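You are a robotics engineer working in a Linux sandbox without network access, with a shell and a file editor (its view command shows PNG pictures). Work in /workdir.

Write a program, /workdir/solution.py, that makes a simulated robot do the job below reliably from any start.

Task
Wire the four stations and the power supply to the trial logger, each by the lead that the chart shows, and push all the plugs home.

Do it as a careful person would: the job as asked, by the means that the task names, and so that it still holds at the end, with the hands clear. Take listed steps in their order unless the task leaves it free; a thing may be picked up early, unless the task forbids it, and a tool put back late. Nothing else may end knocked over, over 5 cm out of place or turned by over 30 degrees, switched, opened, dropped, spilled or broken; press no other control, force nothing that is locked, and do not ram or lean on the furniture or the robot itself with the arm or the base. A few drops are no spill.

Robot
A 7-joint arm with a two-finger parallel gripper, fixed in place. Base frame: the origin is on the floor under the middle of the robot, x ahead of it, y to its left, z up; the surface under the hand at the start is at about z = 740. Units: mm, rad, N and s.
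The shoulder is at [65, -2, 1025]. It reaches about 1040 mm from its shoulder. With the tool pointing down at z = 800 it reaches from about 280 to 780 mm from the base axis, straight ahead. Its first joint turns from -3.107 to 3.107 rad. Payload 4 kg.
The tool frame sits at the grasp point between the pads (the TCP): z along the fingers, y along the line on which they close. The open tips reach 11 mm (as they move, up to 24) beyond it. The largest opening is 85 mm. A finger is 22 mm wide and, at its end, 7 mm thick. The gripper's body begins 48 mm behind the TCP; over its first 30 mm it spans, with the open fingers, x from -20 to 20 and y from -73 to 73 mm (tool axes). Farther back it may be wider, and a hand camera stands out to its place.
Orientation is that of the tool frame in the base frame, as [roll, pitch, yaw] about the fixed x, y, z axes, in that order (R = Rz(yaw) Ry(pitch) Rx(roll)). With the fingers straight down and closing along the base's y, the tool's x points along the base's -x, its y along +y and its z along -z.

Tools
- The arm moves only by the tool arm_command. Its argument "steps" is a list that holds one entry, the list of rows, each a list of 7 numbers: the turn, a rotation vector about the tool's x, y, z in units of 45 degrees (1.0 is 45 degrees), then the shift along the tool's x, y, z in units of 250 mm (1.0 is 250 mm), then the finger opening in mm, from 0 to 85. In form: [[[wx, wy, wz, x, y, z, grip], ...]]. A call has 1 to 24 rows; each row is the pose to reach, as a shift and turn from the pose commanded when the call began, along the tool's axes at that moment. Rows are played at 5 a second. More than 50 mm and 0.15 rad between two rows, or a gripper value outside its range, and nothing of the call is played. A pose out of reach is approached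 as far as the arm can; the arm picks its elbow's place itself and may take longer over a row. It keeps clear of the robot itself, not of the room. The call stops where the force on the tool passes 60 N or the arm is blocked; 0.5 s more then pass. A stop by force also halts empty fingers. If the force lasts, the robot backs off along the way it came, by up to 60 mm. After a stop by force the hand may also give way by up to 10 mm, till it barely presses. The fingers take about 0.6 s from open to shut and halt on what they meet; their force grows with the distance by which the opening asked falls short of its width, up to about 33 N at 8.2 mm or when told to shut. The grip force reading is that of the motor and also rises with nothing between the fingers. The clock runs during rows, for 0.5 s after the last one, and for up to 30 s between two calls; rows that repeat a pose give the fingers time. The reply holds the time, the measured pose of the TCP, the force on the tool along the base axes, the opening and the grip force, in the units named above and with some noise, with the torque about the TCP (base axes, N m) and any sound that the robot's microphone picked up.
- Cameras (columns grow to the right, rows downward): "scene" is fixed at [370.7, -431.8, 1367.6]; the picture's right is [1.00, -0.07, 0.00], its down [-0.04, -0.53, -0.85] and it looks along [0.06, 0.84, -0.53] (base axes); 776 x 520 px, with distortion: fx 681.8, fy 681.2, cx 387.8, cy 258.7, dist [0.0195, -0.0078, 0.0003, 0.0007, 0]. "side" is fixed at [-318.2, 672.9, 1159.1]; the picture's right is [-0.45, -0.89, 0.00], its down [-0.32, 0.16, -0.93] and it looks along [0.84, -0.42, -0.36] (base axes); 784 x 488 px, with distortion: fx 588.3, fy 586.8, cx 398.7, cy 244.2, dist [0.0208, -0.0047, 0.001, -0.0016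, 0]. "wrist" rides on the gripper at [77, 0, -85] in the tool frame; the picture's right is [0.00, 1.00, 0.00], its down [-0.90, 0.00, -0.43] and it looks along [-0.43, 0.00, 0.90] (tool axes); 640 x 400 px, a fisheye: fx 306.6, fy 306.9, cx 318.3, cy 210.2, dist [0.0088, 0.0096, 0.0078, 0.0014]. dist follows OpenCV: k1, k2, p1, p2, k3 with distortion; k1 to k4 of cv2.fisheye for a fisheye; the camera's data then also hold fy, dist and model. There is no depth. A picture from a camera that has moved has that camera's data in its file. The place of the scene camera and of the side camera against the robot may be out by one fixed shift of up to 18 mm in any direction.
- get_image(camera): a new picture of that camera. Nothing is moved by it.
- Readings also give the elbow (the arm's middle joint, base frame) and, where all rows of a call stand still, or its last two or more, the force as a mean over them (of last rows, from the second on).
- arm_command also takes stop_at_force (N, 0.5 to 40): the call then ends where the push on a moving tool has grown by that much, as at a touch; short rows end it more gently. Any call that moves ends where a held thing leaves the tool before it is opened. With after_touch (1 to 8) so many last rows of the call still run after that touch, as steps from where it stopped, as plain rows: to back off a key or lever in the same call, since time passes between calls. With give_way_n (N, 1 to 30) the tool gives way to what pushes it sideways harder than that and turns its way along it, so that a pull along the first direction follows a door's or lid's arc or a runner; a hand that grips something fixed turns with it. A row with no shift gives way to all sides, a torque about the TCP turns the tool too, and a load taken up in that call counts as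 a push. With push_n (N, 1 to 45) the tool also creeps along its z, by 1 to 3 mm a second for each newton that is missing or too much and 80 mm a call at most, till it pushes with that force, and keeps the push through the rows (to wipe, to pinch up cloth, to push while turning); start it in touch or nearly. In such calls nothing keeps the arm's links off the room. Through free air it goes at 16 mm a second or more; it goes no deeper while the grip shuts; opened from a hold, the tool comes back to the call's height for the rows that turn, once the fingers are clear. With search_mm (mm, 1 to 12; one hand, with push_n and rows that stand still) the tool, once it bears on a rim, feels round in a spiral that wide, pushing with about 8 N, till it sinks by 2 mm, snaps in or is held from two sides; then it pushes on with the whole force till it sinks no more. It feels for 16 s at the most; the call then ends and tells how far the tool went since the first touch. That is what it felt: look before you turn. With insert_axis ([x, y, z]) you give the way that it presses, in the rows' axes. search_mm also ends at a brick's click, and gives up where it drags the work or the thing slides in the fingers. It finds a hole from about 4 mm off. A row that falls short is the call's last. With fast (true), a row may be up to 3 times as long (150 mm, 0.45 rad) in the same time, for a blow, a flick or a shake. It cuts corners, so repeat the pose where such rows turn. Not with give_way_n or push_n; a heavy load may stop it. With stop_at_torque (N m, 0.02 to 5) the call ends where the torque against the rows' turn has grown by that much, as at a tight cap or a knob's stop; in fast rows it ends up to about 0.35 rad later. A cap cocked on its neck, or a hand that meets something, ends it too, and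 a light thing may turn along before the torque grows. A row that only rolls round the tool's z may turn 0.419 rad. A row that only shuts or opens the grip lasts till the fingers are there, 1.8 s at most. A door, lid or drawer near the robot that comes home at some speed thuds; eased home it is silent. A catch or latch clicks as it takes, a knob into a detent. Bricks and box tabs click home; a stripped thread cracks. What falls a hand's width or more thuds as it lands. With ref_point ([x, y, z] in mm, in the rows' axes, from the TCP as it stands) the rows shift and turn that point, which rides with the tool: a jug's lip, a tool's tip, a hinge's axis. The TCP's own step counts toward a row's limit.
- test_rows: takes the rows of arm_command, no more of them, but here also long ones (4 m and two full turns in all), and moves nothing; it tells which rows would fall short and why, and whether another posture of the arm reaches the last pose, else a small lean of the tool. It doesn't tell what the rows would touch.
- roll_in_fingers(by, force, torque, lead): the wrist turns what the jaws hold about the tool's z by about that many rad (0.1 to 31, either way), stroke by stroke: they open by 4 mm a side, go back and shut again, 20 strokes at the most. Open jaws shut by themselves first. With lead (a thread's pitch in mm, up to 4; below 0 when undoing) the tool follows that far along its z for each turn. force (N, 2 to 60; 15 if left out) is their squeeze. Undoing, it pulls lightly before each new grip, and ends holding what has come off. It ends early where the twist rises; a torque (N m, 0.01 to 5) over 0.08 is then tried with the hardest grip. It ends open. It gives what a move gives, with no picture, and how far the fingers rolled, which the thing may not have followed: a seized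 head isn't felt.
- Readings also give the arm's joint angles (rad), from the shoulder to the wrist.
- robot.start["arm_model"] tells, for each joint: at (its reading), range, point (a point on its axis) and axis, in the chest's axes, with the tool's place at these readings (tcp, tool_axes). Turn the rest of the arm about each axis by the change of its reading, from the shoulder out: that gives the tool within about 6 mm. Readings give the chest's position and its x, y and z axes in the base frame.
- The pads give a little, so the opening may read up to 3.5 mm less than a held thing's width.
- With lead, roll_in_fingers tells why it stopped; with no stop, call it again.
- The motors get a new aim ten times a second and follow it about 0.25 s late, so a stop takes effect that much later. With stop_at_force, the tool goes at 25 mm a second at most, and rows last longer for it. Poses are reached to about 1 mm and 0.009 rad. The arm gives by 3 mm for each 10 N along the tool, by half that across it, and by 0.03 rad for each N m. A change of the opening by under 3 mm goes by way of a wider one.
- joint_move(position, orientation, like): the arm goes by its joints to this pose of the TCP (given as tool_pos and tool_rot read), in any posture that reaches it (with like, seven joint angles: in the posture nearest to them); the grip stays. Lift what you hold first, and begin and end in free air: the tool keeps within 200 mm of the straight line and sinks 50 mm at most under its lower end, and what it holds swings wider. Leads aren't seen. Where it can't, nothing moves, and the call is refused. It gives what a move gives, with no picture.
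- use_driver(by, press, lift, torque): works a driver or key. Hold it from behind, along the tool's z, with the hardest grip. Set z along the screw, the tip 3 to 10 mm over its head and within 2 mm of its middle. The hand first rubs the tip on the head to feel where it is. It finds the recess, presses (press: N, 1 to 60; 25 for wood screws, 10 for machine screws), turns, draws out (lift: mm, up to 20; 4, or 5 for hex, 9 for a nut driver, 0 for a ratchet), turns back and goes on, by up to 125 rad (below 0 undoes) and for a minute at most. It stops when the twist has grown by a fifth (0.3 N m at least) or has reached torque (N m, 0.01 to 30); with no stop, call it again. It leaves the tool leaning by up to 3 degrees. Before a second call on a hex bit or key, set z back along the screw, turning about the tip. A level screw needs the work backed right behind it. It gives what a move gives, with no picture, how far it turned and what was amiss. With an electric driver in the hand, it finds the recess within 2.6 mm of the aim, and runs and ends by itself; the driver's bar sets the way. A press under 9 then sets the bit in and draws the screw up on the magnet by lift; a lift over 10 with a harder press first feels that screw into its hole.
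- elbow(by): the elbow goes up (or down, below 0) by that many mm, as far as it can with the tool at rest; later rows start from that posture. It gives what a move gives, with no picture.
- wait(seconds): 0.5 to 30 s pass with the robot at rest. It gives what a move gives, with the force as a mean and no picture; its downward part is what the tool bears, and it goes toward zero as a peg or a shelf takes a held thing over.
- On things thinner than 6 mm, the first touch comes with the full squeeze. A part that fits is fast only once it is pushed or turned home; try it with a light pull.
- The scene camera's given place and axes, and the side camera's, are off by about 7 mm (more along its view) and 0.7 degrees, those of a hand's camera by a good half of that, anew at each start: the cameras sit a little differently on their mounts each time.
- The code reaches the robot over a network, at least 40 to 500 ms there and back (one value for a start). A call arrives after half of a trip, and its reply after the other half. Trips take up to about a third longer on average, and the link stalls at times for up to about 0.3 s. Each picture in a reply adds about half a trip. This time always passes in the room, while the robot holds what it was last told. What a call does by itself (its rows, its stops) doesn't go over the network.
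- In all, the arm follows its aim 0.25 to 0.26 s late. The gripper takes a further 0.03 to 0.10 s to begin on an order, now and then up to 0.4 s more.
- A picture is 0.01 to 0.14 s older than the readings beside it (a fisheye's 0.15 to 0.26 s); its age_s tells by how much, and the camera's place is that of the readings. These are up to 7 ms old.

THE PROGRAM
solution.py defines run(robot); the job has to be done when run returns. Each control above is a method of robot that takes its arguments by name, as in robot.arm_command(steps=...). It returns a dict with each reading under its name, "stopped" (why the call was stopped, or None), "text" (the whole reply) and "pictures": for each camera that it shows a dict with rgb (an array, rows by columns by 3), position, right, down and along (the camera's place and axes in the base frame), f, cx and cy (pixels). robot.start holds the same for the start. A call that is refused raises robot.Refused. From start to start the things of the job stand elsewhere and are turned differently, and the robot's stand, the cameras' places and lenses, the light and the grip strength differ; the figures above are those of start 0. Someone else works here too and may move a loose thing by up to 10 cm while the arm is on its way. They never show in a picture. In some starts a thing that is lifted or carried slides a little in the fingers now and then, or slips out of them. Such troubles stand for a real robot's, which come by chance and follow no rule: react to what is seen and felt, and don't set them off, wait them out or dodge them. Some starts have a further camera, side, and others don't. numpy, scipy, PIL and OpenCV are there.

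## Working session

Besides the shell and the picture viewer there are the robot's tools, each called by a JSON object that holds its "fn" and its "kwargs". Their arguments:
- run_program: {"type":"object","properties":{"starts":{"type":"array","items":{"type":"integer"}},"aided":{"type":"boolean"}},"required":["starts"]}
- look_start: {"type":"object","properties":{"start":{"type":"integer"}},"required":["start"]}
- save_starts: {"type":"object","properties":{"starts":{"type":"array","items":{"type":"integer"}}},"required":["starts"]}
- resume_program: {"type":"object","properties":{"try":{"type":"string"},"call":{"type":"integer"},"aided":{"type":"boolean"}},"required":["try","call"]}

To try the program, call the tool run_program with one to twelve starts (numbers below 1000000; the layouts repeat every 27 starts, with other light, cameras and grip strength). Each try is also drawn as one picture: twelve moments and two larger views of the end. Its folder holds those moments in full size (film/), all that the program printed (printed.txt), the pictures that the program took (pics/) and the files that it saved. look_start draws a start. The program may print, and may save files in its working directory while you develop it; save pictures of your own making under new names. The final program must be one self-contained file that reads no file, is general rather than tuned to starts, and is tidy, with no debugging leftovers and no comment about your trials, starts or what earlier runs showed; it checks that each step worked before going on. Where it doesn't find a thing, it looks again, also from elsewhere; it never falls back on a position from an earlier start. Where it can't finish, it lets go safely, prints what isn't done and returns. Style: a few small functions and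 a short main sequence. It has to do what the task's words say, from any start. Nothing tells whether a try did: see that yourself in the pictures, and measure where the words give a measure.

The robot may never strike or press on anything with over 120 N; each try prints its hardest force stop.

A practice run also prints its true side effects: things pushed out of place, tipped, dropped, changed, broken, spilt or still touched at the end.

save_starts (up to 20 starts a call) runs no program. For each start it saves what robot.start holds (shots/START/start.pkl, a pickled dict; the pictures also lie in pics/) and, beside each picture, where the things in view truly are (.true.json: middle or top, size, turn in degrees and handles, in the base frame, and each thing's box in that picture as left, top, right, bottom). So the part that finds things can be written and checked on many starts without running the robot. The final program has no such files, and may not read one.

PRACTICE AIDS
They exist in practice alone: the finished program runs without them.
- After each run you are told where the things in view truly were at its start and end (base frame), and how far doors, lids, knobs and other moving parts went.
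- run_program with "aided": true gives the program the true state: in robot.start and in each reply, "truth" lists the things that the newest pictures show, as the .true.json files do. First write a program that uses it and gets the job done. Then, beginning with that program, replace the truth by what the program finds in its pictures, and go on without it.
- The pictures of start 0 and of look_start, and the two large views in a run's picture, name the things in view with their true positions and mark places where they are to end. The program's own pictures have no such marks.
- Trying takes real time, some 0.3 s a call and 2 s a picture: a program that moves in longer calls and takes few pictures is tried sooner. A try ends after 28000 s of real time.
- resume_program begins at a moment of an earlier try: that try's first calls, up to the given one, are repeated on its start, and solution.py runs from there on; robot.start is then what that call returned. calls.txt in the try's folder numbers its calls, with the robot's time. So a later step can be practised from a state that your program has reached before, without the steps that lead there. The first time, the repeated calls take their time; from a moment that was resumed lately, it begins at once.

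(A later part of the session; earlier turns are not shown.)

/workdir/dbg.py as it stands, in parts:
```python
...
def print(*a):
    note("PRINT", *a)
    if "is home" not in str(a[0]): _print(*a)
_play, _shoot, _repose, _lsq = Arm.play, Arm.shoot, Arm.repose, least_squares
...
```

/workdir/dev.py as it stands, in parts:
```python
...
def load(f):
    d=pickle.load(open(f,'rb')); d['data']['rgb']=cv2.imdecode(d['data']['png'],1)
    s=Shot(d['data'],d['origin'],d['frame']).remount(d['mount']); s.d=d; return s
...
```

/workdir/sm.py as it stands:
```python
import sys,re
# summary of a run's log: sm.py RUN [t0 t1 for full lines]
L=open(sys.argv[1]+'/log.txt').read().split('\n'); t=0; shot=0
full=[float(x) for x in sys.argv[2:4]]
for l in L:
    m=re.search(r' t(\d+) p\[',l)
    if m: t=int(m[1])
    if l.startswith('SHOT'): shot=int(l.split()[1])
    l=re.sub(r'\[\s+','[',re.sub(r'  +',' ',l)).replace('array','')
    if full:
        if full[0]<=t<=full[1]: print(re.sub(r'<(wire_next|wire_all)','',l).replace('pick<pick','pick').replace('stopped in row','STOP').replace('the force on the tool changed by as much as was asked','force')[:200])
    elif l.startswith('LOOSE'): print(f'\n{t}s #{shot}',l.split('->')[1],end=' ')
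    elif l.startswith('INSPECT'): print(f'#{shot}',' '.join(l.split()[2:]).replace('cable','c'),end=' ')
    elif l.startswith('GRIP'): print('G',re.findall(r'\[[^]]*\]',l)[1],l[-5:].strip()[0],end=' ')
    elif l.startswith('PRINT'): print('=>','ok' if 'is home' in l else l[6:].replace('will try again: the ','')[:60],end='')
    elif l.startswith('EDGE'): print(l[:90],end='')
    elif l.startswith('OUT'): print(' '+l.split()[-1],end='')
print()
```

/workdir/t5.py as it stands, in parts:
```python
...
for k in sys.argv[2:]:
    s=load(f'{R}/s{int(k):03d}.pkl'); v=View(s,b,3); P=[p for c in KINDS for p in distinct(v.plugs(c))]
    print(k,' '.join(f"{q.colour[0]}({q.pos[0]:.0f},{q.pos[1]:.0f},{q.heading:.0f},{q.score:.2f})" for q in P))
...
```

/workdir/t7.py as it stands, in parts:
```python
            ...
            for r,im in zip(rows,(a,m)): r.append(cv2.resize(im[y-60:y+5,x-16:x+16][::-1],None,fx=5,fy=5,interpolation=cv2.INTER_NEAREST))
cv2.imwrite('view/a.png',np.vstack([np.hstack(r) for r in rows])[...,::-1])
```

{"fn": "run_program", "kwargs": {"starts": [3,7,19,21,11,18,22,24], "aided": true}}

```text
start 3: the program ran to its end; ended at 2402 s after 922 calls; force stops 0; side effects: none; picture: runs/012_start3/film.png
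truly, at the start (base frame, mm): red lead middle [335.0, 449.0, 753.0]; red plug middle [418.0, 313.0, 747.0], turned 145.0 degrees; red plug middle [446.0, 338.0, 747.0], turned 157.0 degrees; yellow lead middle [246.0, 539.0, 743.0]; yellow plug middle [359.0, 466.0, 747.0], turned -106.0 degrees; yellow plug middle [408.0, 472.0, 747.0], turned -119.0 degrees; green lead middle [307.0, 356.0, 742.0]; green plug middle [381.0, 214.0, 747.0], turned -147.0 degrees; green plug middle [409.0, 236.0, 747.0], turned -147.0 degrees; blue lead middle [628.0, -27.0, 742.0]; blue plug middle [537.0, 91.0, 746.0], turned 31.0 degrees; blue plug middle [568.0, 109.0, 746.0], turned 31.0 degrees; white lead middle [613.0, 114.0, 742.0]; white plug middle [476.0, 170.0, 747.0], turned 60.0 degrees; white plug middle [494.0, 201.0, 747.0], turned 60.0 degrees
truly, at the end (base frame, mm): red lead middle [313.0, 397.0, 760.0]; red plug middle [344.0, 563.0, 780.0], turned 122.0 degrees; red plug middle [456.0, 357.0, 780.0], turned -45.0 degrees; yellow lead middle [323.0, 332.0, 757.0]; yellow plug middle [484.0, 329.0, 780.0], turned -45.0 degrees; yellow plug middle [415.0, 493.0, 780.0], turned -45.0 degrees; green lead middle [524.0, 133.0, 759.0]; green plug middle [701.0, 206.0, 780.0], turned -45.0 degrees; green plug middle [513.0, 300.0, 780.0], turned -45.0 degrees; blue lead middle [547.0, -46.0, 706.0]; blue plug middle [531.0, 89.0, 746.0], turned 4.0 degrees; blue plug middle [548.0, 88.0, 746.0], turned 2.0 degrees; white lead middle [629.0, 54.0, 758.0]; white plug middle [562.0, 236.0, 781.0], turned -45.0 degrees; white plug middle [835.0, 58.0, 780.0], turned -46.0 degrees; wiring chart middle [670.0, 551.0, 873.0], turned -45.0 degrees
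will try again: there is no room to take hold of the blue lead
will try again: there is no room to take hold of the blue lead
will try again: there is no room to take hold of the blue lead
will try again: there is no room to take hold of the blue lead
will try again: there is no room to take hold of the blue lead
will try again: there is no room to take hold of the blue lead
will try again: there is no room to take hold of the blue lead
will try again: there is no room to take hold of the blue lead
will try again: there is no room to take hold of the blue lead
will try again: there is no room to take hold of the blue lead
will try again: there is no room to take hold of the blue lead
will try again: there is no room to take hold of the blue lead
will try again: there is no room to take hold of the blue lead
will try again: there is no room to take hold of the blue lead
will try again: there is no room to take hold of the blue lead
will try again: there is no room to take hold of the blue lead
will try again: there is no room to take hold of the blue lead
will try again: there is no room to take hold of the blue lead
will try again: there is no room to take hold of the blue lead
will try again: there is no room to take hold of the blue lead
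will try again: there is no room to take hold of the blue lead
will try again: there is no room to take hold of the blue lead
will try again: there is no room to take hold of the blue lead
will try again: there is no room to take hold of the blue lead
will try again: there is no room to take hold of the blue lead
will try again: there is no room to take hold of the blue lead
will try again: there is no room to take hold of the blue lead
will try again: there is no room to take hold of the blue lead
will try again: there is no room to take hold of the blue lead
will try again: there is no room to take hold of the blue lead
will try again: there is no room to take hold of the blue lead
will try again: there is no room to take hold of the blue lead
will try again: there is no room to take hold of the blue lead
will try again: there is no room to take hold of the blue lead
will try again: there is no room to take hold of the blue lead
will try again: there is no room to take hold of the blue lead
will try again: there is no room to take hold of the blue lead
NOT DONE: not wired or not home: READER, DATA

start 7: the program ran to its end; ended at 393 s after 204 calls; force stops 0; side effects: none; picture: runs/012_start7/film.png
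truly, at the start (base frame, mm): red lead middle [395.0, 323.0, 742.0]; red plug middle [504.0, 207.0, 747.0], turned -130.0 degrees; red plug middle [528.0, 235.0, 747.0], turned -130.0 degrees; yellow lead middle [519.0, 398.0, 742.0]; yellow plug middle [626.0, 379.0, 747.0], turned -147.0 degrees; yellow plug middle [656.0, 399.0, 747.0], turned -147.0 degrees; green lead middle [304.0, 288.0, 742.0]; green plug middle [421.0, 180.0, 747.0], turned -126.0 degrees; green plug middle [442.0, 209.0, 747.0], turned -126.0 degrees; blue lead middle [690.0, -42.0, 743.0]; blue plug middle [555.0, 37.0, 746.0], turned 56.0 degrees; blue plug middle [586.0, 51.0, 746.0], turned 57.0 degrees; white lead middle [680.0, 24.0, 743.0]; white plug middle [581.0, 139.0, 747.0], turned 37.0 degrees; white plug middle [613.0, 152.0, 747.0], turned 36.0 degrees
truly, at the end (base frame, mm): red lead middle [372.0, 320.0, 758.0]; red plug middle [415.0, 493.0, 780.0], turned -45.0 degrees; red plug middle [527.0, 286.0, 780.0], turned -45.0 degrees; yellow lead middle [519.0, 398.0, 742.0]; yellow plug middle [626.0, 379.0, 747.0], turned -147.0 degrees; yellow plug middle [656.0, 399.0, 747.0], turned -147.0 degrees; green lead middle [592.0, 64.0, 759.0]; green plug middle [772.0, 136.0, 780.0], turned -45.0 degrees; green plug middle [583.0, 230.0, 780.0], turned -45.0 degrees; blue lead middle [676.0, 20.0, 760.0]; blue plug middle [604.0, 194.0, 780.0], turned -44.0 degrees; blue plug middle [836.0, 57.0, 780.0], turned -45.0 degrees; white lead middle [711.0, 24.0, 764.0]; white plug middle [905.0, -12.0, 780.0], turned -48.0 degrees; white plug middle [633.0, 165.0, 781.0], turned -44.0 degrees; wiring chart middle [810.0, 503.0, 873.0], turned -44.0 degrees
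NOT DONE: row 1 steps farther than a row can; nothing moved

start 19: the program ran to its end; ended at 2133 s after 875 calls; force stops 0; side effects: none; picture: runs/012_start19/film.png
truly, at the start (base frame, mm): red lead middle [276.0, 544.0, 742.0]; red plug middle [370.0, 415.0, 747.0], turned -138.0 degrees; red plug middle [396.0, 440.0, 747.0], turned -138.0 degrees; yellow lead middle [390.0, 479.0, 744.0]; yellow plug middle [462.0, 342.0, 747.0], turned -115.0 degrees; yellow plug middle [477.0, 375.0, 747.0], turned -115.0 degrees; green lead middle [196.0, 475.0, 742.0]; green plug middle [310.0, 363.0, 747.0], turned -128.0 degrees; green plug middle [332.0, 391.0, 747.0], turned -128.0 degrees; blue lead middle [625.0, 105.0, 744.0]; blue plug middle [489.0, 179.0, 746.0], turned 57.0 degrees; blue plug middle [519.0, 197.0, 747.0], turned 61.0 degrees; white lead middle [590.0, 97.0, 743.0]; white plug middle [554.0, 240.0, 747.0], turned 13.0 degrees; white plug middle [591.0, 246.0, 747.0], turned 13.0 degrees
truly, at the end (base frame, mm): red lead middle [283.0, 454.0, 756.0]; red plug middle [456.0, 428.0, 780.0], turned -45.0 degrees; red plug middle [344.0, 634.0, 780.0], turned -45.0 degrees; yellow lead middle [343.0, 424.0, 754.0]; yellow plug middle [415.0, 564.0, 780.0], turned -45.0 degrees; yellow plug middle [484.0, 400.0, 780.0], turned -46.0 degrees; green lead middle [551.0, 130.0, 675.0]; green plug middle [520.0, 93.0, 433.0], turned -135.0 degrees; green plug middle [701.0, 277.0, 780.0], turned -45.0 degrees; blue lead middle [608.0, 91.0, 745.0]; blue plug middle [491.0, 177.0, 746.0], turned 52.0 degrees; blue plug middle [504.0, 199.0, 746.0], turned 39.0 degrees; white lead middle [629.0, 126.0, 756.0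]; white plug middle [562.0, 307.0, 781.0], turned -44.0 degrees; white plug middle [836.0, 128.0, 780.0], turned -45.0 degrees
will try again: there is no room to take hold of the blue lead
will try again: there is no room to take hold of the blue lead
will try again: the fingers did not get down beside the lead
will try again: there is no room to take hold of the blue lead
will try again: there is no room to take hold of the blue lead
red plug brought into the open
will try again: there is no room to take hold of the blue lead
will try again: there is no room to take hold of the blue lead
will try again: there is no room to take hold of the blue lead
will try again: there is no room to take hold of the blue lead
will try again: there is no room to take hold of the blue lead
will try again: there is no room to take hold of the blue lead
will try again: there is no room to take hold of the blue lead
will try again: there is no room to take hold of the blue lead
will try again: there is no room to take hold of the blue lead
will try again: there is no room to take hold of the blue lead
will try again: there is no room to take hold of the blue lead
will try again: there is no room to take hold of the blue lead
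will try again: there is no room to take hold of the blue lead
will try again: there is no room to take hold of the blue lead
will try again: there is no room to take hold of the blue lead
will try again: there is no room to take hold of the blue lead
will try again: there is no room to take hold of the blue lead
will try again: there is no room to take hold of the blue lead
will try again: there is no room to take hold of the blue lead
will try again: there is no room to take hold of the blue lead
will try again: there is no room to take hold of the blue lead
will try again: there is no room to take hold of the blue lead
will try again: there is no room to take hold of the blue lead
will try again: there is no room to take hold of the blue lead
will try again: there is no room to take hold of the blue lead
will try again: there is no room to take hold of the blue lead
will try again: there is no room to take hold of the blue lead
will try again: there is no room to take hold of the blue lead
will try again: there is no room to take hold of the blue lead
will try again: there is no room to take hold of the blue lead
will try again: there is no room to take hold of the blue lead
will try again: there is no room to take hold of the blue lead
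NOT DONE: not wired or not home: CH 3, READER, DATA

start 21: the program ran to its end; ended at 944 s after 496 calls; force stops 0; side effects: none; picture: runs/012_start21/film.png
truly, at the start (base frame, mm): red lead middle [319.0, 406.0, 743.0]; red plug middle [421.0, 287.0, 747.0], turned -134.0 degrees; red plug middle [449.0, 310.0, 747.0], turned -131.0 degrees; yellow lead middle [446.0, 468.0, 742.0]; yellow plug middle [577.0, 426.0, 747.0], turned -131.0 degrees; yellow plug middle [600.0, 454.0, 747.0], turned -131.0 degrees; green lead middle [229.0, 454.0, 743.0]; green plug middle [305.0, 311.0, 747.0], turned -146.0 degrees; green plug middle [317.0, 328.0, 747.0], turned -154.0 degrees; blue lead middle [661.0, 38.0, 742.0]; blue plug middle [518.0, 79.0, 746.0], turned 67.0 degrees; blue plug middle [532.0, 113.0, 746.0], turned 67.0 degrees; white lead middle [733.0, 81.0, 742.0]; white plug middle [609.0, 163.0, 747.0], turned 50.0 degrees; white plug middle [632.0, 190.0, 747.0], turned 50.0 degrees
truly, at the end (base frame, mm): red lead middle [319.0, 406.0, 743.0]; red plug middle [421.0, 287.0, 747.0], turned -134.0 degrees; red plug middle [449.0, 310.0, 747.0], turned -131.0 degrees; yellow lead middle [446.0, 468.0, 742.0]; yellow plug middle [577.0, 426.0, 747.0], turned -131.0 degrees; yellow plug middle [600.0, 454.0, 747.0], turned -131.0 degrees; green lead middle [229.0, 454.0, 743.0]; green plug middle [305.0, 311.0, 747.0], turned -146.0 degrees; green plug middle [317.0, 328.0, 747.0], turned -154.0 degrees; blue lead middle [539.0, 88.0, 750.0]; blue plug middle [534.0, 265.0, 781.0], turned -45.0 degrees; blue plug middle [532.0, 117.0, 746.0], turned 78.0 degrees; white lead middle [624.0, 57.0, 759.0]; white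 plug middle [562.0, 236.0, 780.0], turned -45.0 degrees; white plug middle [835.0, 58.0, 780.0], turned -46.0 degrees; wiring chart middle [753.0, 557.0, 873.0], turned -54.0 degrees
ake hold of the blue lead
will try again: there is no room to take hold of the blue lead
will try again: there is no room to take hold of the blue lead
will try again: there is no room to take hold of the blue lead
will try again: there is no room to take hold of the blue lead
will try again: there is no room to take hold of the blue lead
will try again: there is no room to take hold of the blue lead
will try again: there is no room to take hold of the blue lead
will try again: there is no room to take hold of the blue lead
will try again: there is no room to take hold of the blue lead
will try again: there is no room to take hold of the blue lead
will try again: there is no room to take hold of the blue lead
will try again: there is no room to take hold of the blue lead
will try again: there is no room to take hold of the blue lead
will try again: there is no room to take hold of the blue lead
will try again: there is no room to take hold of the blue lead
will try again: there is no room to take hold of the blue lead
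will try again: there is no room to take hold of the blue lead
will try again: there is no room to take hold of the blue lead
will try again: there is no room to take hold of the blue lead
will try again: there is no room to take hold of the blue lead
will try again: there is no room to take hold of the blue lead
will try again: there is no room to take hold of the blue lead
will try again: there is no room to take hold of the blue lead
will try again: there is no room to take hold of the blue lead
will try again: there is no room to take hold of the blue lead
will try again: there is no room to take hold of the blue lead
will try again: there is no room to take hold of the blue lead
will try again: there is no room to take hold of the blue lead
will try again: there is no room to take hold of the blue lead
will try again: there is no room to take hold of the blue lead
will try again: there is no room to take hold of the blue lead
will try again: there is no room to take hold of the blue lead
will try again: there is no room to take hold of the blue lead
will try again: there is no room to take hold of the blue lead
will try again: there is no room to take hold of the blue lead
will try again: there is no room to take hold of the blue lead
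will try again: there is no room to take hold of the blue lead
will try again: there is no room to take hold of the blue lead
NOT DONE: not wired or not home: TOUCH, CH 1, ROTARY, CH 2, FORCE, CH 3, READER

start 11: the program ran to its end; ended at 1369 s after 670 calls; force stops 0; side effects: none; picture: runs/012_start11/film.png
truly, at the start (base frame, mm): red lead middle [303.0, 349.0, 752.0]; red plug middle [414.0, 238.0, 747.0], turned -153.0 degrees; red plug middle [443.0, 270.0, 747.0], turned -145.0 degrees; yellow lead middle [222.0, 510.0, 742.0]; yellow plug middle [340.0, 404.0, 747.0], turned -125.0 degrees; yellow plug middle [361.0, 433.0, 747.0], turned -125.0 degrees; green lead middle [247.0, 340.0, 743.0]; green plug middle [333.0, 205.0, 747.0], turned -138.0 degrees; green plug middle [358.0, 229.0, 747.0], turned -135.0 degrees; blue lead middle [635.0, 6.0, 743.0]; blue plug middle [492.0, 45.0, 746.0], turned 68.0 degrees; blue plug middle [505.0, 74.0, 746.0], turned 62.0 degrees; white lead middle [671.0, 44.0, 743.0]; white plug middle [540.0, 110.0, 747.0], turned 58.0 degrees; white plug middle [556.0, 142.0, 747.0], turned 54.0 degrees; wiring chart middle [656.0, 529.0, 873.0], turned -55.0 degrees
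truly, at the end (base frame, mm): red lead middle [410.0, 112.0, 748.0]; red plug middle [440.0, 261.0, 747.0], turned -114.0 degrees; red plug middle [426.0, 266.0, 747.0], turned -25.0 degrees; yellow lead middle [299.0, 302.0, 757.0]; yellow plug middle [380.0, 457.0, 780.0], turned -45.0 degrees; yellow plug middle [449.0, 293.0, 780.0], turned -45.0 degrees; green lead middle [487.0, 82.0, 751.0]; green plug middle [666.0, 171.0, 780.0], turned -45.0 degrees; green plug middle [454.0, 248.0, 747.0], turned -25.0 degrees; blue lead middle [612.0, -32.0, 744.0]; blue plug middle [489.0, 41.0, 746.0], turned 69.0 degrees; blue plug middle [497.0, 62.0, 748.0], turned 46.0 degrees; white lead middle [595.0, 18.0, 756.0]; white plug middle [527.0, 200.0, 780.0], turned -42.0 degrees; white plug middle [800.0, 22.0, 780.0], turned -45.0 degrees; wiring chart middle [656.0, 529.0, 873.0], turned -55.0 degrees
will try again: there is no room to take hold of the blue lead
will try again: there is no room to take hold of the blue lead
will try again: there is no room to take hold of the blue lead
will try again: there is no room to take hold of the blue lead
will try again: there is no room to take hold of the red lead
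will try again: the fingers did not get down beside the lead
will try again: the fingers did not get down beside the lead
will try again: the red plug is not where it was seen
will try again: there is no room to take hold of the green lead
will try again: the red plug is not where it was seen
will try again: there is no room to take hold of the blue lead
will try again: the blue plug is not rightly in the fingers (gap 3.2 mm)
will try again: there is no room to take hold of the blue lead
will try again: the red plug is not where it was seen
will try again: the red plug is not where it was seen
will try again: there is no room to take hold of the red lead
will try again: the fingers did not get down beside the lead
will try again: the red plug is not where it was seen
will try again: the green plug is not where it was seen
will try again: there is no room to take hold of the blue lead
will try again: there is no room to take hold of the red lead
will try again: the blue plug is not rightly in the fingers (gap 3.0 mm)
will try again: the yellow plug is not rightly in the fingers (gap 3.2 mm)
will try again: the red plug is not where it was seen
will try again: the yellow plug is not rightly in the fingers (gap 8.1 mm)
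will try again: the red plug is not where it was seen
will try again: the fingers did not get down beside the lead
yellow plug brought into the open
yellow plug brought into the open
will try again: there is no room to take hold of the red lead
will try again: there is no room to take hold of the red lead
will try again: the red plug is not where it was seen
will try again: there is no room to take hold of the red lead
will try again: there is no room to take hold of the red lead
will try again: there is no room to take hold of the red lead
will try again: there is no room to take hold of the red lead
will try again: there is no room to take hold of the red lead
will try again: there is no room to take hold of the red lead
will try again: there is no room to take hold of the red lead
will try again: there is no room to take hold of the red lead
NOT DONE: not wired or not home: TOUCH, CH 1, CH 3, READER, DATA

start 18: the program ran to its end; ended at 1149 s after 507 calls; force stops 0; side effects: none; picture: runs/012_start18/film.png
truly, at the start (base frame, mm): red lead middle [227.0, 502.0, 742.0]; red plug middle [330.0, 381.0, 747.0], turned -133.0 degrees; red plug middle [355.0, 408.0, 747.0], turned -133.0 degrees; yellow lead middle [242.0, 592.0, 742.0]; yellow plug middle [352.0, 477.0, 747.0], turned -129.0 degrees; yellow plug middle [375.0, 505.0, 747.0], turned -129.0 degrees; green lead middle [192.0, 425.0, 742.0]; green plug middle [294.0, 304.0, 747.0], turned -133.0 degrees; green plug middle [319.0, 330.0, 747.0], turned -133.0 degrees; blue lead middle [546.0, 85.0, 742.0]; blue plug middle [426.0, 174.0, 746.0], turned 46.0 degrees; blue plug middle [451.0, 200.0, 746.0], turned 46.0 degrees; white lead middle [557.0, 194.0, 742.0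]; white plug middle [443.0, 290.0, 747.0], turned 43.0 degrees; white plug middle [470.0, 315.0, 747.0], turned 43.0 degrees
truly, at the end (base frame, mm): red lead middle [251.0, 410.0, 756.0]; red plug middle [421.0, 392.0, 780.0], turned -45.0 degrees; red plug middle [309.0, 599.0, 780.0], turned -45.0 degrees; yellow lead middle [295.0, 357.0, 758.0]; yellow plug middle [449.0, 364.0, 780.0], turned -45.0 degrees; yellow plug middle [380.0, 528.0, 780.0], turned -45.0 degrees; green lead middle [486.0, 170.0, 758.0]; green plug middle [666.0, 242.0, 780.0], turned -45.0 degrees; green plug middle [477.0, 336.0, 780.0], turned -45.0 degrees; blue lead middle [535.0, 130.0, 757.0]; blue plug middle [498.0, 300.0, 780.0], turned -44.0 degrees; blue plug middle [729.0, 164.0, 780.0], turned -47.0 degrees; white lead middle [591.0, 94.0, 755.0]; white plug middle [527.0, 272.0, 780.0], turned -44.0 degrees; white plug middle [800.0, 93.0, 781.0], turned -45.0 degrees; wiring chart middle [604.0, 645.0, 873.0], turned -52.0 degrees
white plug brought into the open
will try again: the white plug did not go into POWER
will try again: the white plug did not go into POWER
will try again: the white plug is not where it was seen
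white plug brought into the open
will try again: the white plug is not where it was seen
will try again: the white plug did not go into POWER
NOT DONE: not wired or not home: POWER

start 22: the program ran to its end; ended at 1802 s after 859 calls; force stops 0; side effects: none; picture: runs/012_start22/film.png
truly, at the start (base frame, mm): red lead middle [301.0, 507.0, 742.0]; red plug middle [398.0, 381.0, 747.0], turned -136.0 degrees; red plug middle [423.0, 406.0, 747.0], turned -136.0 degrees; yellow lead middle [313.0, 605.0, 742.0]; yellow plug middle [403.0, 474.0, 747.0], turned -139.0 degrees; yellow plug middle [430.0, 498.0, 747.0], turned -139.0 degrees; green lead middle [200.0, 444.0, 742.0]; green plug middle [321.0, 341.0, 747.0], turned -124.0 degrees; green plug middle [341.0, 371.0, 747.0], turned -124.0 degrees; blue lead middle [540.0, 58.0, 728.0]; blue plug middle [483.0, 194.0, 746.0], turned 15.0 degrees; blue plug middle [518.0, 203.0, 746.0], turned 15.0 degrees; white lead middle [648.0, 185.0, 742.0]; white plug middle [525.0, 269.0, 747.0], turned 49.0 degrees; white plug middle [549.0, 296.0, 747.0], turned 49.0 degrees
truly, at the end (base frame, mm): red lead middle [300.0, 455.0, 757.0]; red plug middle [344.0, 634.0, 780.0], turned -45.0 degrees; red plug middle [456.0, 428.0, 780.0], turned -45.0 degrees; yellow lead middle [329.0, 395.0, 757.0]; yellow plug middle [484.0, 400.0, 780.0], turned -45.0 degrees; yellow plug middle [415.0, 564.0, 780.0], turned -45.0 degrees; green lead middle [521.0, 205.0, 759.0]; green plug middle [701.0, 276.0, 780.0], turned -45.0 degrees; green plug middle [513.0, 371.0, 780.0], turned -44.0 degrees; blue lead middle [571.0, 165.0, 758.0]; blue plug middle [533.0, 335.0, 780.0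], turned -45.0 degrees; blue plug middle [764.0, 199.0, 780.0], turned -46.0 degrees; white lead middle [675.0, 152.0, 762.0]; white plug middle [836.0, 129.0, 780.0], turned -45.0 degrees; white plug middle [562.0, 307.0, 781.0], turned -45.0 degrees; wiring chart middle [711.0, 641.0, 873.0], turned -35.0 degrees
white plug brought into the open
yellow plug brought into the open
will try again: the white plug is not where it was seen
will try again: the white plug is not where it was seen
will try again: the white plug is not where it was seen
will try again: the white plug is not where it was seen
will try again: the white plug is not where it was seen
will try again: the white plug is not where it was seen
will try again: the white plug is not where it was seen
will try again: the white plug is not where it was seen
will try again: the white plug is not where it was seen
will try again: the white plug is not where it was seen
will try again: the white plug is not where it was seen
will try again: the white plug is not where it was seen
will try again: the white plug is not where it was seen
will try again: the white plug is not where it was seen
will try again: the white plug is not where it was seen
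will try again: the white plug is not where it was seen
will try again: the white plug is not where it was seen
will try again: the white plug is not where it was seen
will try again: the white plug is not where it was seen
will try again: the white plug is not where it was seen
will try again: the white plug is not where it was seen
will try again: the white plug is not where it was seen
will try again: the white plug is not where it was seen
will try again: the white plug is not where it was seen
will try again: the white plug is not where it was seen
will try again: the white plug is not where it was seen
will try again: the white plug is not where it was seen
will try again: the white plug is not where it was seen
will try again: there is no room to take hold of the white lead
will try again: the white plug is not where it was seen
will try again: there is no room to take hold of the white lead
will try again: the white plug is not where it was seen
NOT DONE: not wired or not home: POWER

start 24: the program ran to its end; ended at 1666 s after 822 calls; force stops 0; side effects: none; picture: runs/012_start24/film.png
truly, at the start (base frame, mm): red lead middle [301.0, 423.0, 742.0]; red plug middle [408.0, 305.0, 747.0], turned -131.0 degrees; red plug middle [432.0, 333.0, 747.0], turned -131.0 degrees; yellow lead middle [278.0, 556.0, 742.0]; yellow plug middle [388.0, 441.0, 747.0], turned -130.0 degrees; yellow plug middle [411.0, 469.0, 747.0], turned -130.0 degrees; green lead middle [241.0, 345.0, 742.0]; green plug middle [362.0, 242.0, 747.0], turned -124.0 degrees; green plug middle [382.0, 272.0, 747.0], turned -124.0 degrees; blue lead middle [658.0, 47.0, 742.0]; blue plug middle [514.0, 85.0, 746.0], turned 68.0 degrees; blue plug middle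 [527.0, 118.0, 746.0], turned 68.0 degrees; white lead middle [494.0, 90.0, 742.0]; white plug middle [449.0, 228.0, 747.0], turned 11.0 degrees; white plug middle [485.0, 235.0, 747.0], turned 11.0 degrees
truly, at the end (base frame, mm): red lead middle [300.0, 385.0, 757.0]; red plug middle [344.0, 563.0, 780.0], turned -45.0 degrees; red plug middle [456.0, 357.0, 780.0], turned -45.0 degrees; yellow lead middle [328.0, 324.0, 756.0]; yellow plug middle [484.0, 329.0, 780.0], turned -45.0 degrees; yellow plug middle [415.0, 493.0, 780.0], turned -45.0 degrees; green lead middle [540.0, 125.0, 757.0]; green plug middle [701.0, 206.0, 780.0], turned -45.0 degrees; green plug middle [513.0, 300.0, 780.0], turned -45.0 degrees; blue lead middle [567.0, 102.0, 758.0]; blue plug middle [534.0, 264.0, 780.0], turned -43.0 degrees; blue plug middle [765.0, 128.0, 780.0], turned -46.0 degrees; white lead middle [629.0, 55.0, 762.0]; white plug middle [562.0, 236.0, 780.0], turned -44.0 degrees; white plug middle [835.0, 58.0, 781.0], turned -46.0 degrees; notebook middle [1149.0, 244.0, 746.0], turned -51.0 degrees
will try again: the fingers did not get down beside the lead
will try again: there is no room to take hold of the blue lead
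will try again: the fingers did not get down beside the lead
will try again: there is no room to take hold of the blue lead
will try again: there is no room to take hold of the blue lead
yellow plug brought into the open
yellow plug brought into the open
will try again: there is no room to take hold of the blue lead
will try again: there is no room to take hold of the blue lead
will try again: the blue plug is not where it was seen
will try again: there is no room to take hold of the blue lead
will try again: the blue plug is not where it was seen
will try again: there is no room to take hold of the blue lead
will try again: there is no room to take hold of the blue lead
will try again: there is no room to take hold of the blue lead
will try again: there is no room to take hold of the blue lead
will try again: there is no room to take hold of the blue lead
will try again: the blue plug is not where it was seen
will try again: the blue plug is not where it was seen
will try again: there is no room to take hold of the blue lead
will try again: there is no room to take hold of the blue lead
will try again: there is no room to take hold of the blue lead
will try again: there is no room to take hold of the blue lead
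will try again: the hand met something above the lead
will try again: the hand met something above the lead
will try again: the white plug is not where it was seen
white plug brought into the open
will try again: the white plug is not where it was seen
will try again: the white plug is not where it was seen
will try again: the hand met something above the lead
will try again: the white plug is not where it was seen
will try again: the white plug is not where it was seen
will try again: the white plug did not go into POWER
NOT DONE: not wired or not home: see above
```

```bash
cd /workdir && sed -i 's/if "is home" not in str(a\[0\]): _print(\*a)/if str(a[0]).startswith(("NOT", "All", "Trace")) or "File" in str(a[0]): _print(*a)/' dbg.py
cat > t9.py <<'E'
# crop of raw pictures: t9.py RUN:shot ...
from dev import *
ims=[]
for a in sys.argv[1:]:
    r,k=a.split(':'); s=load(glob.glob(f'runs/{r.split("_")[0]}_start{r.split("_")[1]}')[0]+f'/s{int(k):03d}.pkl')
    im=np.ascontiguousarray(s.rgb[::-1,::-1]); cv2.putText(im,a,(5,18),0,.55,(255,0,255),2); ims.append(im)
while len(ims)%3 and len(ims)>3: ims.append(ims[0]*0)
cv2.imwrite('view/a.png',np.vstack([np.hstack(ims[i:i+3]) for i in range(0,len(ims),3)])[...,::-1])
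E
for s in 3 19 21 11 24; do echo "== $s"; python3 sm.py runs/012_start$s | head -7 | cut -c1-150 | sed 's/err (.*90)//'; done
```

```text
== 3
EDGE -194 [516.5 304.4 739.7] [-1.6 -0.8 -0.7 -0.6 -0.1 0.1]
54s #12  white POWER #13 [56.4 -88.5 7. ] -165 0.92 c 50  G [-165.1 15. 0. ] T => ok
104s #15  white DC IN #16 [72.9 -117. 7. ] -178 0.93 c 50  G [-177.6 15. 0. ] T => ok
154s #18  blue READER #19 [174.3 -130.2 6. ] 141 0.65 c 22 err (([0.6, 0.2, -0.3]), 3, 88) => will try again: there is no room to take hold of the blu
171s #21  green FORCE #22 [-41.9 -157.3 7. ] -11 0.9 c 50  G [-11.5 15. 0. ] F => ok
228s #24  green CH 3 #25 [-8.8 -53.3 7. ] 122 0.91 c 50  G [122.1 15. 0. ] F => ok
267s #27  red TOUCH #28 [-85.6 -59.7 7. ] -17 0.88 c 46  G [-16.6 15. -7. ] F => ok
== 19
EDGE -195 [515.2 375.1 739.2] [3.9 -2.8 -3.8 -0.3 0. 0.3]
63s #12  white POWER #13 [143.2 -38.2 7. ] 148 0.92 c 43  G [147.9 15. 0. ] T => ok
109s #15  white DC IN #16 [121.8 -68.7 7. ] 146 0.93 c 50  G [146.4 15. 0. ] T => ok
149s #18  blue READER #19 [115.9 -132.2 6. ] 175 0.89 c 50  => will try again: there is no room to take hold of the bl
167s #21  blue DATA #22 [121.7 -157.7 6. ] -173 0.9 c 50  => will try again: there is no room to take hold of the blue 
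184s #24  green FORCE #25 [-147.2 -155.2 7. ] 7 0.91 c 50  G [7.5 15. 0. ] F => fingers did not get down beside the le
228s #27  green FORCE #28 [-151.2 -119.4 7. ] 7 0.91 c 50  G [7.2 15. 0. ] F => ok
== 21
EDGE -194 [516.5 303.2 739.3] [1.6 -2.3 -1.4 -0.2 0.2 -0.1]
52s #12  white POWER #13 [161.9 1.1 7. ] -176 0.94 c 50  G [-175.6 15. 0. ] T => ok
97s #15  white DC IN #16 [305.2 -18. 7. ] 173 0.92 c 36  G [172.6 15. 0. ] T => ok
138s #18  blue DATA #19 [159.9 -157.2 6. ] -159 0.89 c 45  G [-158.6 15. 0. ] T => ok
178s #21  blue READER #22 [143.2 -121.5 6. ] -147 0.64 c 50  => will try again: there is no room to take hold of the b
195s #24  blue READER #25 [143. -121.8 6. ] -147 0.65 c 50  => will try again: there is no room to take hold of the bl
211s #27  blue READER #28 [143.1 -121.6 6. ] -147 0.65 c 50  => will try again: there is no room to take hold of the b
== 11
EDGE -194 [480.2 267.6 739.4] [1.7 5. 7.7 -0.2 0.3 0.1]
53s #12  white POWER #13 [142.1 -36. 7. ] -171 0.92 c 50  G [-170.8 15. 0. ] T => ok
90s #15  white DC IN #16 [250.9 -48.7 7. ] 163 0.93 c 50  G [162.6 15. 0. ] T => ok
127s #18  blue READER #19 [155.8 -127.8 6. ] 177 0.79 c 50 err (([-0.1, 0.4, -2.6]), 0, 83) => will try again: there is no room to take hold of the bl
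144s #21  blue DATA #22 [166.1 -149.9 6. ] -158 0.85 c 50  => will try again: there is no room to take hold of the blue
161s #24  green FORCE #25 [-69.4 -148.9 7. ] -3 0.9 c 47  G [-2.9 15. 0. ] F => ok
219s #27  blue READER #28 [155.7 -128. 6. ] 178 0.76 c 50 err (([-0. , 0.5, -2.6]), 1, 83) => will try again: there is no room to take hold of the blu
== 24
EDGE -194 [515.7 304. 739.8] [-4.9 -2.5 -2.6 0.1 0.4 0.2]
49s #12  white POWER #13 [26. -70.5 7. ] 146 0.93 c 42  G [145.9 15. 0. ] T => ok
89s #15  white DC IN #16 [7.8 -100.7 7. ] 153 0.92 c 50  G [152.5 15. 0. ] T => ok
125s #18  blue DATA #19 [151.9 -149.1 6. ] -163 0.82 c 50  G [-162.8 15. 7. ] T => fingers did not get down beside the
152s #21  blue READER #22 [138.1 -122.5 6. ] -156 0.72 c 50  => will try again: there is no room to take hold of the b
170s #24  green FORCE #25 [-74.9 -154.8 7. ] 12 0.9 c 50  G [11.7 15. 0. ] T => ok
213s #27  green CH 3 #28 [-40.6 -112.9 7. ] 133 0.91 c 50  G [133.1 15. 0. ] T => ok
```

```bash
cd /workdir && python3 t9.py 012_3:12 012_3:19 012_19:19 012_21:18 012_21:22 012_11:12 012_11:19 012_24:12 012_24:22
```

```text
(no output)
```

View /workdir/view/a.png

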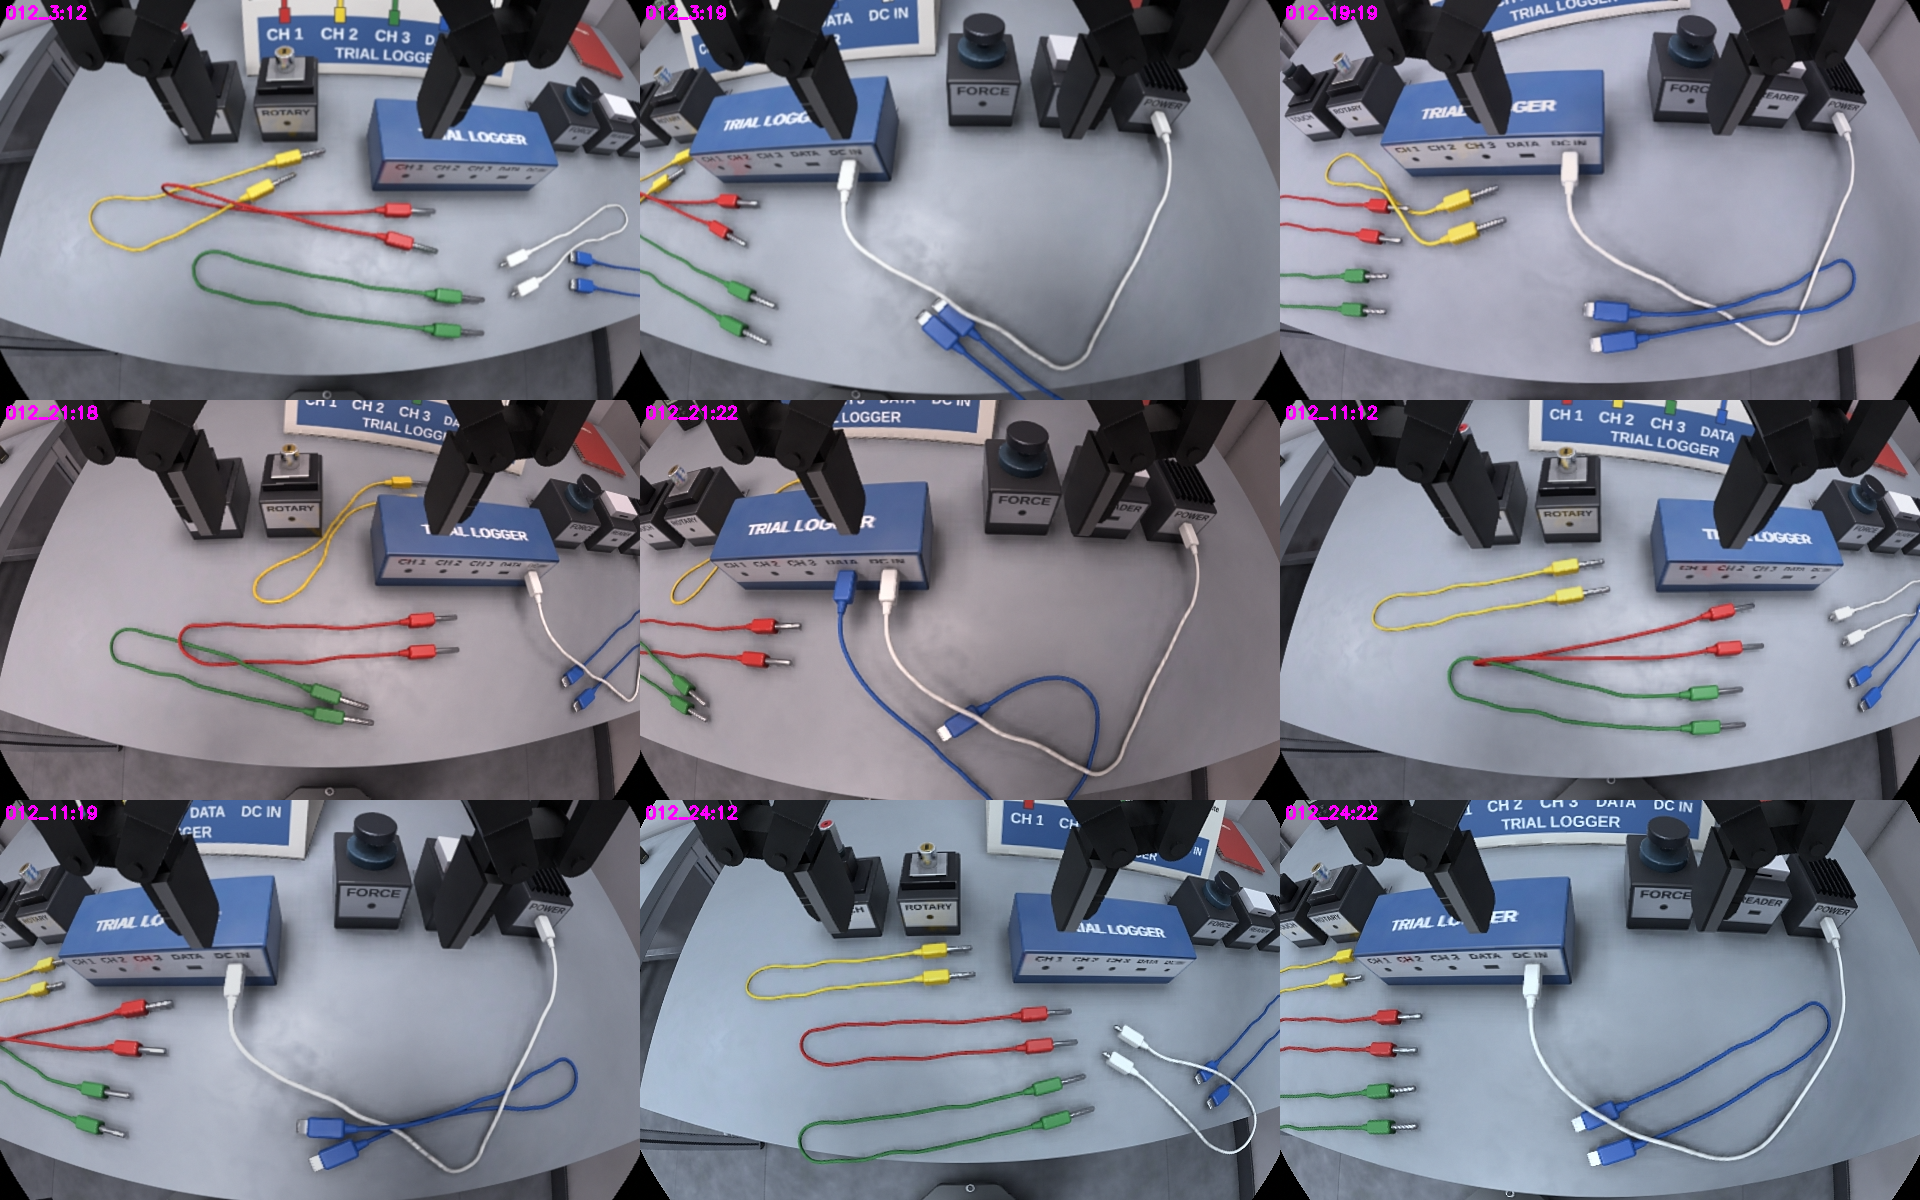

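```bash
cd /workdir && python3 sm.py runs/012_start18 | cut -c1-170 | sed 's/err (.*90)//' | grep -v "=> ok$" ; python3 sm.py runs/012_start18 125 160 | cut -c1-210; python3 sm.py runs/012_start7 375 400 | cut -c1-170; for s in 22 24; do grep OUT runs/012_start$s/log.txt | awk '{printf "%s ",$NF}'; echo; done; grep OUT runs/012_start18/log.txt | awk '{printf "%s ",$NF}'
```

```text
EDGE -195 [479.6 337.8 739.3] [2. -5. 2.6 -0.3 0.4 0.1]
93s #15  white POWER #16 [9. -25.7 7. ] 177 0.91 c 50  G [169.1 2. 0. ] T => white plug brought into the open
485s #42  yellow ROTARY #43 [-168.9 49. 7. ] 84 0.85 c 50  G [84.3 15. 0. ] F => ok -2.5 -1.5 inf -1.0 -1.0 -1.5 -1.0 0.0 -1.5 -1.0
579s #52  white POWER #53 [400.6 47. 7. ] 90 0.8 c 50 err (([-5.5, -0.8, -34.7]), 0, 88) G [89.8 15. 0. ] F => white plug did not go into POWER
655s #55  white POWER #56 [359.3 26.9 7. ] 80 0.92 c 50  G [80.5 15. 0. ] T => ok -3.0 -1.5 inf -1.5 -1.5 -1.5 -1.0 0.0 -1.5 -1.0
754s #65  white POWER #66 [400.4 47. 7. ] 90 0.81 c 50 err (([-5.5, -0.6, -34.7]), 0, 88) G [90.1 15. 0. ] T => white plug did not go into POWER
813s #68  white POWER #69 [362.4 19. 7. ] 82 0.92 c 44 err (([-1.7, -0.4, -1.7]), 0, 85) G [82.4 15. 0. ] T => ok -2.5 -1.5 inf -1.5 -1.5 -2.0 -1.0 -0.5 -1.5 -1.0
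890s #79  white POWER => white plug is not where it was seen
928s #87  white POWER #89 [404.8 47. 7. ] 89 0.83 c 50 err (([-5.5, -5. , -34.7]), -1, 87) G [63.8 2. 0. ] T => white plug brought into the open
991s #96  white POWER => white plug is not where it was seen
1031s #104  white POWER #106 [402.9 47. 7. ] 89 0.78 c 50 err (([-3.2, -4. , -34.7]), 2, 88) G [88.6 15. 0. ] T => white plug did not go into POWER
1102s #108  white POWER #109 [359.8 20.9 7. ] 86 0.92 c 44 err (([-2. , 0.1, -1.7]), 1, 87) G [85.6 15. 0. ] T => ok -2.5 -1.5 inf -1.0 -1.0 -1.5 -0.5 0.0 -2.0 -1.5=> NOT
move<go<travel<look t128 p[-169.8 -76.7 230.3] a[90.2 -0.1 0.2] F[0.8 -0.1 0.3] gap 85.2 q[0.3 1. -1.5 1.5 -2.2 -1.6 -1. ] 
SHOT 18 look<find_loose
LOOSE r(-146,-76,3,0.89) r(-147,-40,3,0.88) y(-199,6,8,0.90) y(-202,42,8,0.87) g(-117,-157,2,0.90) g(-118,-121,2,0.87) b(77,-120,-179,0.90) b(78,-156,-180,0.90) w(133,11,-168,0.83) -> white POWER
move<go<travel<look t134 p[132. 81.7 181.6] a[90.4 -0.1 -0.3] F[-0.4 0.1 -0.7] gap 85.2 q[0.2 1.2 -1.4 0.8 -1.9 -1.7 -0.1] 
SHOT 19 look<inspect<inspect
INSPECT white [133.7 8.8 7. ] -166 0.93 cable 50 err (([0.6, 1.8, -0.7]), -1, 90)
GRIP [140.8 10.6 26.6] [-165.8 15. 0. ] [-1.9 0. 20.8] True
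move<go<travel<pick t139 p[140.4 10.8 176.5] a[-166.1 14.8 0.1] F[-0.4 -0.3 -0.4] gap 20.5 q[-0. 1.3 -1.7 0.9 -1.9 -1.8 1.6] 
move<pick<pick_plug t145 p[141.2 10.8 42. ] a[-165.5 14.8 0.1] F[-0.5 0.4 -0.3] gap 20.5 q[-0.1 1.5 -1.6 1.1 -1.9 -1.6 1.6] 
move<settle<pick t146 p[140.9 10.8 42.9] a[-166.1 15.2 -0.2] F[0.1 -0.9 -0.4] gap 20.5 q[-0.1 1.5 -1.6 1. -1.9 -1.7 1.6] 
move<pick<pick_plug t148 p[141.1 10.3 26.8] a[-165.8 15. 0.1] F[-1.7 -0.6 3. ] gap 20.5 q[-0.1 1.5 -1.6 1.1 -1.9 -1.6 1.6] 
set_grip<pick<pick_plug t149 p[141.4 10.2 27.1] a[-165.6 15. 0.1] F[-0.2 -0.2 2.7] gap 14.3 q[-0.1 1.5 -1.6 1.1 -1.9 -1.6 1.6] 
move<go<carry<transfer t150 p[141.2 9.8 110.7] a[-165.7 15.1 0. ] F[-0.5 -0.2 -0.5] gap 14.3 q[-0.1 1.4 -1.7 1. -1.9 -1.7 1.6] 
move<go<carry<transfer t154 p[399.7 18.4 113.3] a[90. 15.2 -0.1] F[0.7 0.3 -0.4] gap 14.3 q[-0.3 1.4 -1.5 0.8 -1.8 -1.4 0.3] 
move<transfer t157 p[399.3 18.3 59.1] a[90.1 15.2 -0. ] F[0.2 0.9 0. ] gap 14.3 q[-0.3 1.4 -1.5 0.9 -1.8 -1.3 0.3] 
move<settle<transfer t158 p[399.6 18.9 60.5] a[90. 15.1 0.1] F[0.7 -0.4 -0.3] gap 14.3 q[-0.3 1.4 -1.5 0.9 -1.8 -1.3 0.3] 
move<push_home<transfer t160 p[399.9 37.8 60.1] a[89.9 14.9 0.4] F[0.5 -1.3 -0.4] gap 14.3 q[-0.3 1.4 -1.5 0.8 -1.8 -1.3 0.3] STOP 7: force; the commanded pos

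move<go<travel<look t375 p[-27.2 109.7 229.6] a[-0.1 -0. 0.1] F[-0.5 0.2 -0.4] gap 85.2 q[0.4 1.1 -0.9 0.4 -2.3 -1.8 -1.5] 
SHOT 40 look<find_loose
LOOSE y(-77,168,-11,0.90) y(-85,133,-11,0.89) -> yellow ROTARY
move<go<travel<look t380 p[-86.1 126.3 205.9] a[93.7 -0.1 0.1] F[0.1 -0.6 -1.3] gap 85.2 q[0.4 1.2 -1.1 0.5 -2.2 -1.7 0. ] 
move<go<travel<look t383 p[-138.4 140.9 185.1] a[-179.9 -0.2 -0. ] F[-0.1 0.2 0.3] gap 85.2 q[0.5 1.2 -1.2 0.5 -2.1 -1.7 1.4] 
SHOT 41 look<inspect<inspect
INSPECT yellow [-78.4 167.6 7. ] -11 0.9 cable 50 err (([0.2, -1.3, -0.5]), 1, 90)
GRIP [-83. 168.5 25.9] [-10.9 8. 0. ] [-2. -0. 19.4] True
move<go<travel<pick t387 p[-113.6 152.4 148.8] a[-102.9 3.4 0.2] F[-1.6 -0.3 -0.7] gap 20.5 q[0.6 1.3 -1.2 0.1 -1.9 -1.8 3. ] 
PRINT NOT DONE: row 1 steps farther than a row can; nothing moved
set_grip<let_go t389 p[-113.2 152.4 148.8] a[-103. 3.4 0.2] F[-0.3 0.1 -0.1] gap 20.5 q[0.6 1.3 -1.2 0.1 -1.9 -1.8 3. ] 
move<let_go t393 p[-113.1 150.3 168.3] a[-103. 3. 0.1] F[0.6 0. -0.1] gap 20.8 q[0.7 1.3 -1.4 0. -1.8 -1.9 3. ] 


-1.0 -1.0 inf -1.5 -1.5 -2.0 -1.0 -1.0 -1.5 -1.5 
-1.0 -0.5 inf -1.5 -1.5 -1.5 -0.5 0.0 -1.0 -1.0 
-2.5 -1.5 inf -1.0 -1.0 -1.5 -1.0 0.0 -1.5 -1.0 -3.0 -1.5 inf -1.5 -1.5 -1.5 -1.0 0.0 -1.5 -1.0 -2.5 -1.5 inf -1.5 -1.5 -2.0 -1.0 -0.5 -1.5 -1.0 -2.5 -1.5 inf -1.0 -1.0 -1.5 -0.5 0.0 -2.0 -1.5 
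```

```bash
cd /workdir && grep LOOSE runs/012_start21/log.txt | sed -n '4p;12p' | cut -c1-220; python3 sm.py runs/012_start19 | cut -c1-170 | sed 's/err (.*90)//' | sed -n '7,13p'; python3 sm.py runs/012_start19 190 212 | cut -c1-170 | grep -A1 "^move<pick\|GRIP" ; python3 sm.py runs/012_start11 | cut -c1-150 | sed 's/err (.*)//' | sed -n '6,16p'; grep -n "SHOT.*check" runs/012_start18/log.txt | head -2;  grep -n "SHOT.*check" runs/012_start22/log.txt | head -2; cat t6.py
```

```text
LOOSE r(-65,-79,3,0.87) r(-61,-43,6,0.86) y(-159,74,77,0.46) g(-164,-142,-10,0.90) g(-167,-120,-19,0.90) b(144,-120,-146,0.67) -> blue READER
LOOSE r(-65,-79,3,0.87) r(-61,-43,5,0.87) y(-157,77,-118,0.49) g(-164,-142,-10,0.91) g(-167,-120,-19,0.90) b(182,-215,-50,0.45) -> blue READER
228s #27  green FORCE #28 [-151.2 -119.4 7. ] 7 0.91 c 50  G [7.2 15. 0. ] F => ok
273s #30  blue READER #31 [115.9 -132. 6. ] 175 0.9 c 50  => will try again: there is no room to take hold of the blue le
290s #33  blue DATA #34 [121.9 -157.6 6. ] -173 0.89 c 50  => will try again: there is no room to take hold of the blue le
307s #36  red TOUCH #37 [-126.5 -61.8 7. ] 2 0.64 c 50  G [-10.8 2. 0. ] F => red plug brought into the open
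342s #39  red TOUCH #40 [-197.5 -30.4 7. ] -22 0.89 c 50  G [-21.6 15. -7. ] F => ok
385s #42  red CH 1 #43 [-159.4 -79.7 7. ] 28 0.89 c 50  G [28. 15. 0.] F => ok
427s #45  yellow ROTARY #46 [-24.4 -65.7 7. ] 25 0.86 c 50  G [25.4 15. 0. ] F => ok
161s #24  green FORCE #25 [-69.4 -148.9 7. ] -3 0.9 c 47  G [-2.9 15. 0. ] F => ok
219s #27  blue READER #28 [155.7 -128. 6. ] 178 0.76 c 50  => will try again: there is no room to take hold of the blu
236s #30  blue READER #31 [165.8 -149.8 6. ] -158 0.79 c 50  => will try again: there is no room to take hold of the bl
253s #33  red TOUCH #34 [-33.8 -49.2 7. ] 112 0.68 c 44  => will try again: there is no room to take hold of the red 
268s #36  green CH 3 #37 [-0.4 -42.6 7. ] 106 0.89 c 50  G [106.4 15. -7. ] F => fingers did not get down beside the l
290s #39  green CH 3 #40 [-0.3 -42.6 7. ] 106 0.9 c 22  G [106.3 15. -7. ] F => fingers did not get down beside the le
313s #42  red CH 1 => red plug is not where it was seen
328s #45  green CH 3 #46 [-0.3 -42.6 7. ] 106 0.9 c 22  => will try again: there is no room to take hold of the green 
344s #48  red TOUCH => red plug is not where it was seen
359s #51  blue READER #52 [155.6 -128. 6. ] 178 0.76 c 50  => will try again: there is no room to take hold of the blue
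377s #54  blue READER #55 [294.2 -115.9 6. ] 12 0.42 c 22  G [11.6 15. 0. ] T => blue plug is not rightly in the 
286:SHOT 44 look<check_sockets<wire_all
292:SHOT 45 look<check_sockets<wire_all
308:SHOT 47 look<check_sockets<wire_all
313:SHOT 48 look<check_sockets<wire_all
from dev import *
b=bench0()
for f in sys.argv[1:]:
    s=load(f); v=View(s,b,40)
    print(s.pos,[(k.name,v.standing_out(k)) for k in b.sockets if abs(k.pos[0]-s.pos[0])<115])
```

```bash
cd /workdir && python3 t9.py 012_18:44 012_22:47 012_11:25 012_11:34 012_11:40 012_19:25 012_19:28 012_19:30 012_19:37; python3 sm.py runs/012_start19 196 216 | cut -c1-150 | tail -12
```

```text
REPOSE travel<pick<pick_plug t208 p[-0.4 -100. 270.1] a[89.8 15.2 -0. ] F[-0.1 -0.1 0.2] gap 84.9 q[-0.1 1.1 -1.9 1.6 1.3 1.7 2.3] 
move<go<travel<pick t211 p[-153.4 -159.4 107.1] a[7.5 15.2 0.3] F[-0.4 -0.1 -0.1] gap 20.9 q[0.5 1.1 -1.4 1.8 1.2 1.6 0.4] 
move<pick<pick_plug t215 p[-156.4 -155.8 39.2] a[7.6 15. -0.2] F[-0.4 0.1 0.3] gap 20.9 q[0.5 1.2 -1.3 1.8 1.3 1.5 0.3] 
move<settle<pick t216 p[-154.4 -155.6 42.3] a[7.6 14.9 -0.2] F[-0.1 -0.2 0.2] gap 20.9 q[0.5 1.2 -1.3 1.8 1.3 1.5 0.3] 
```

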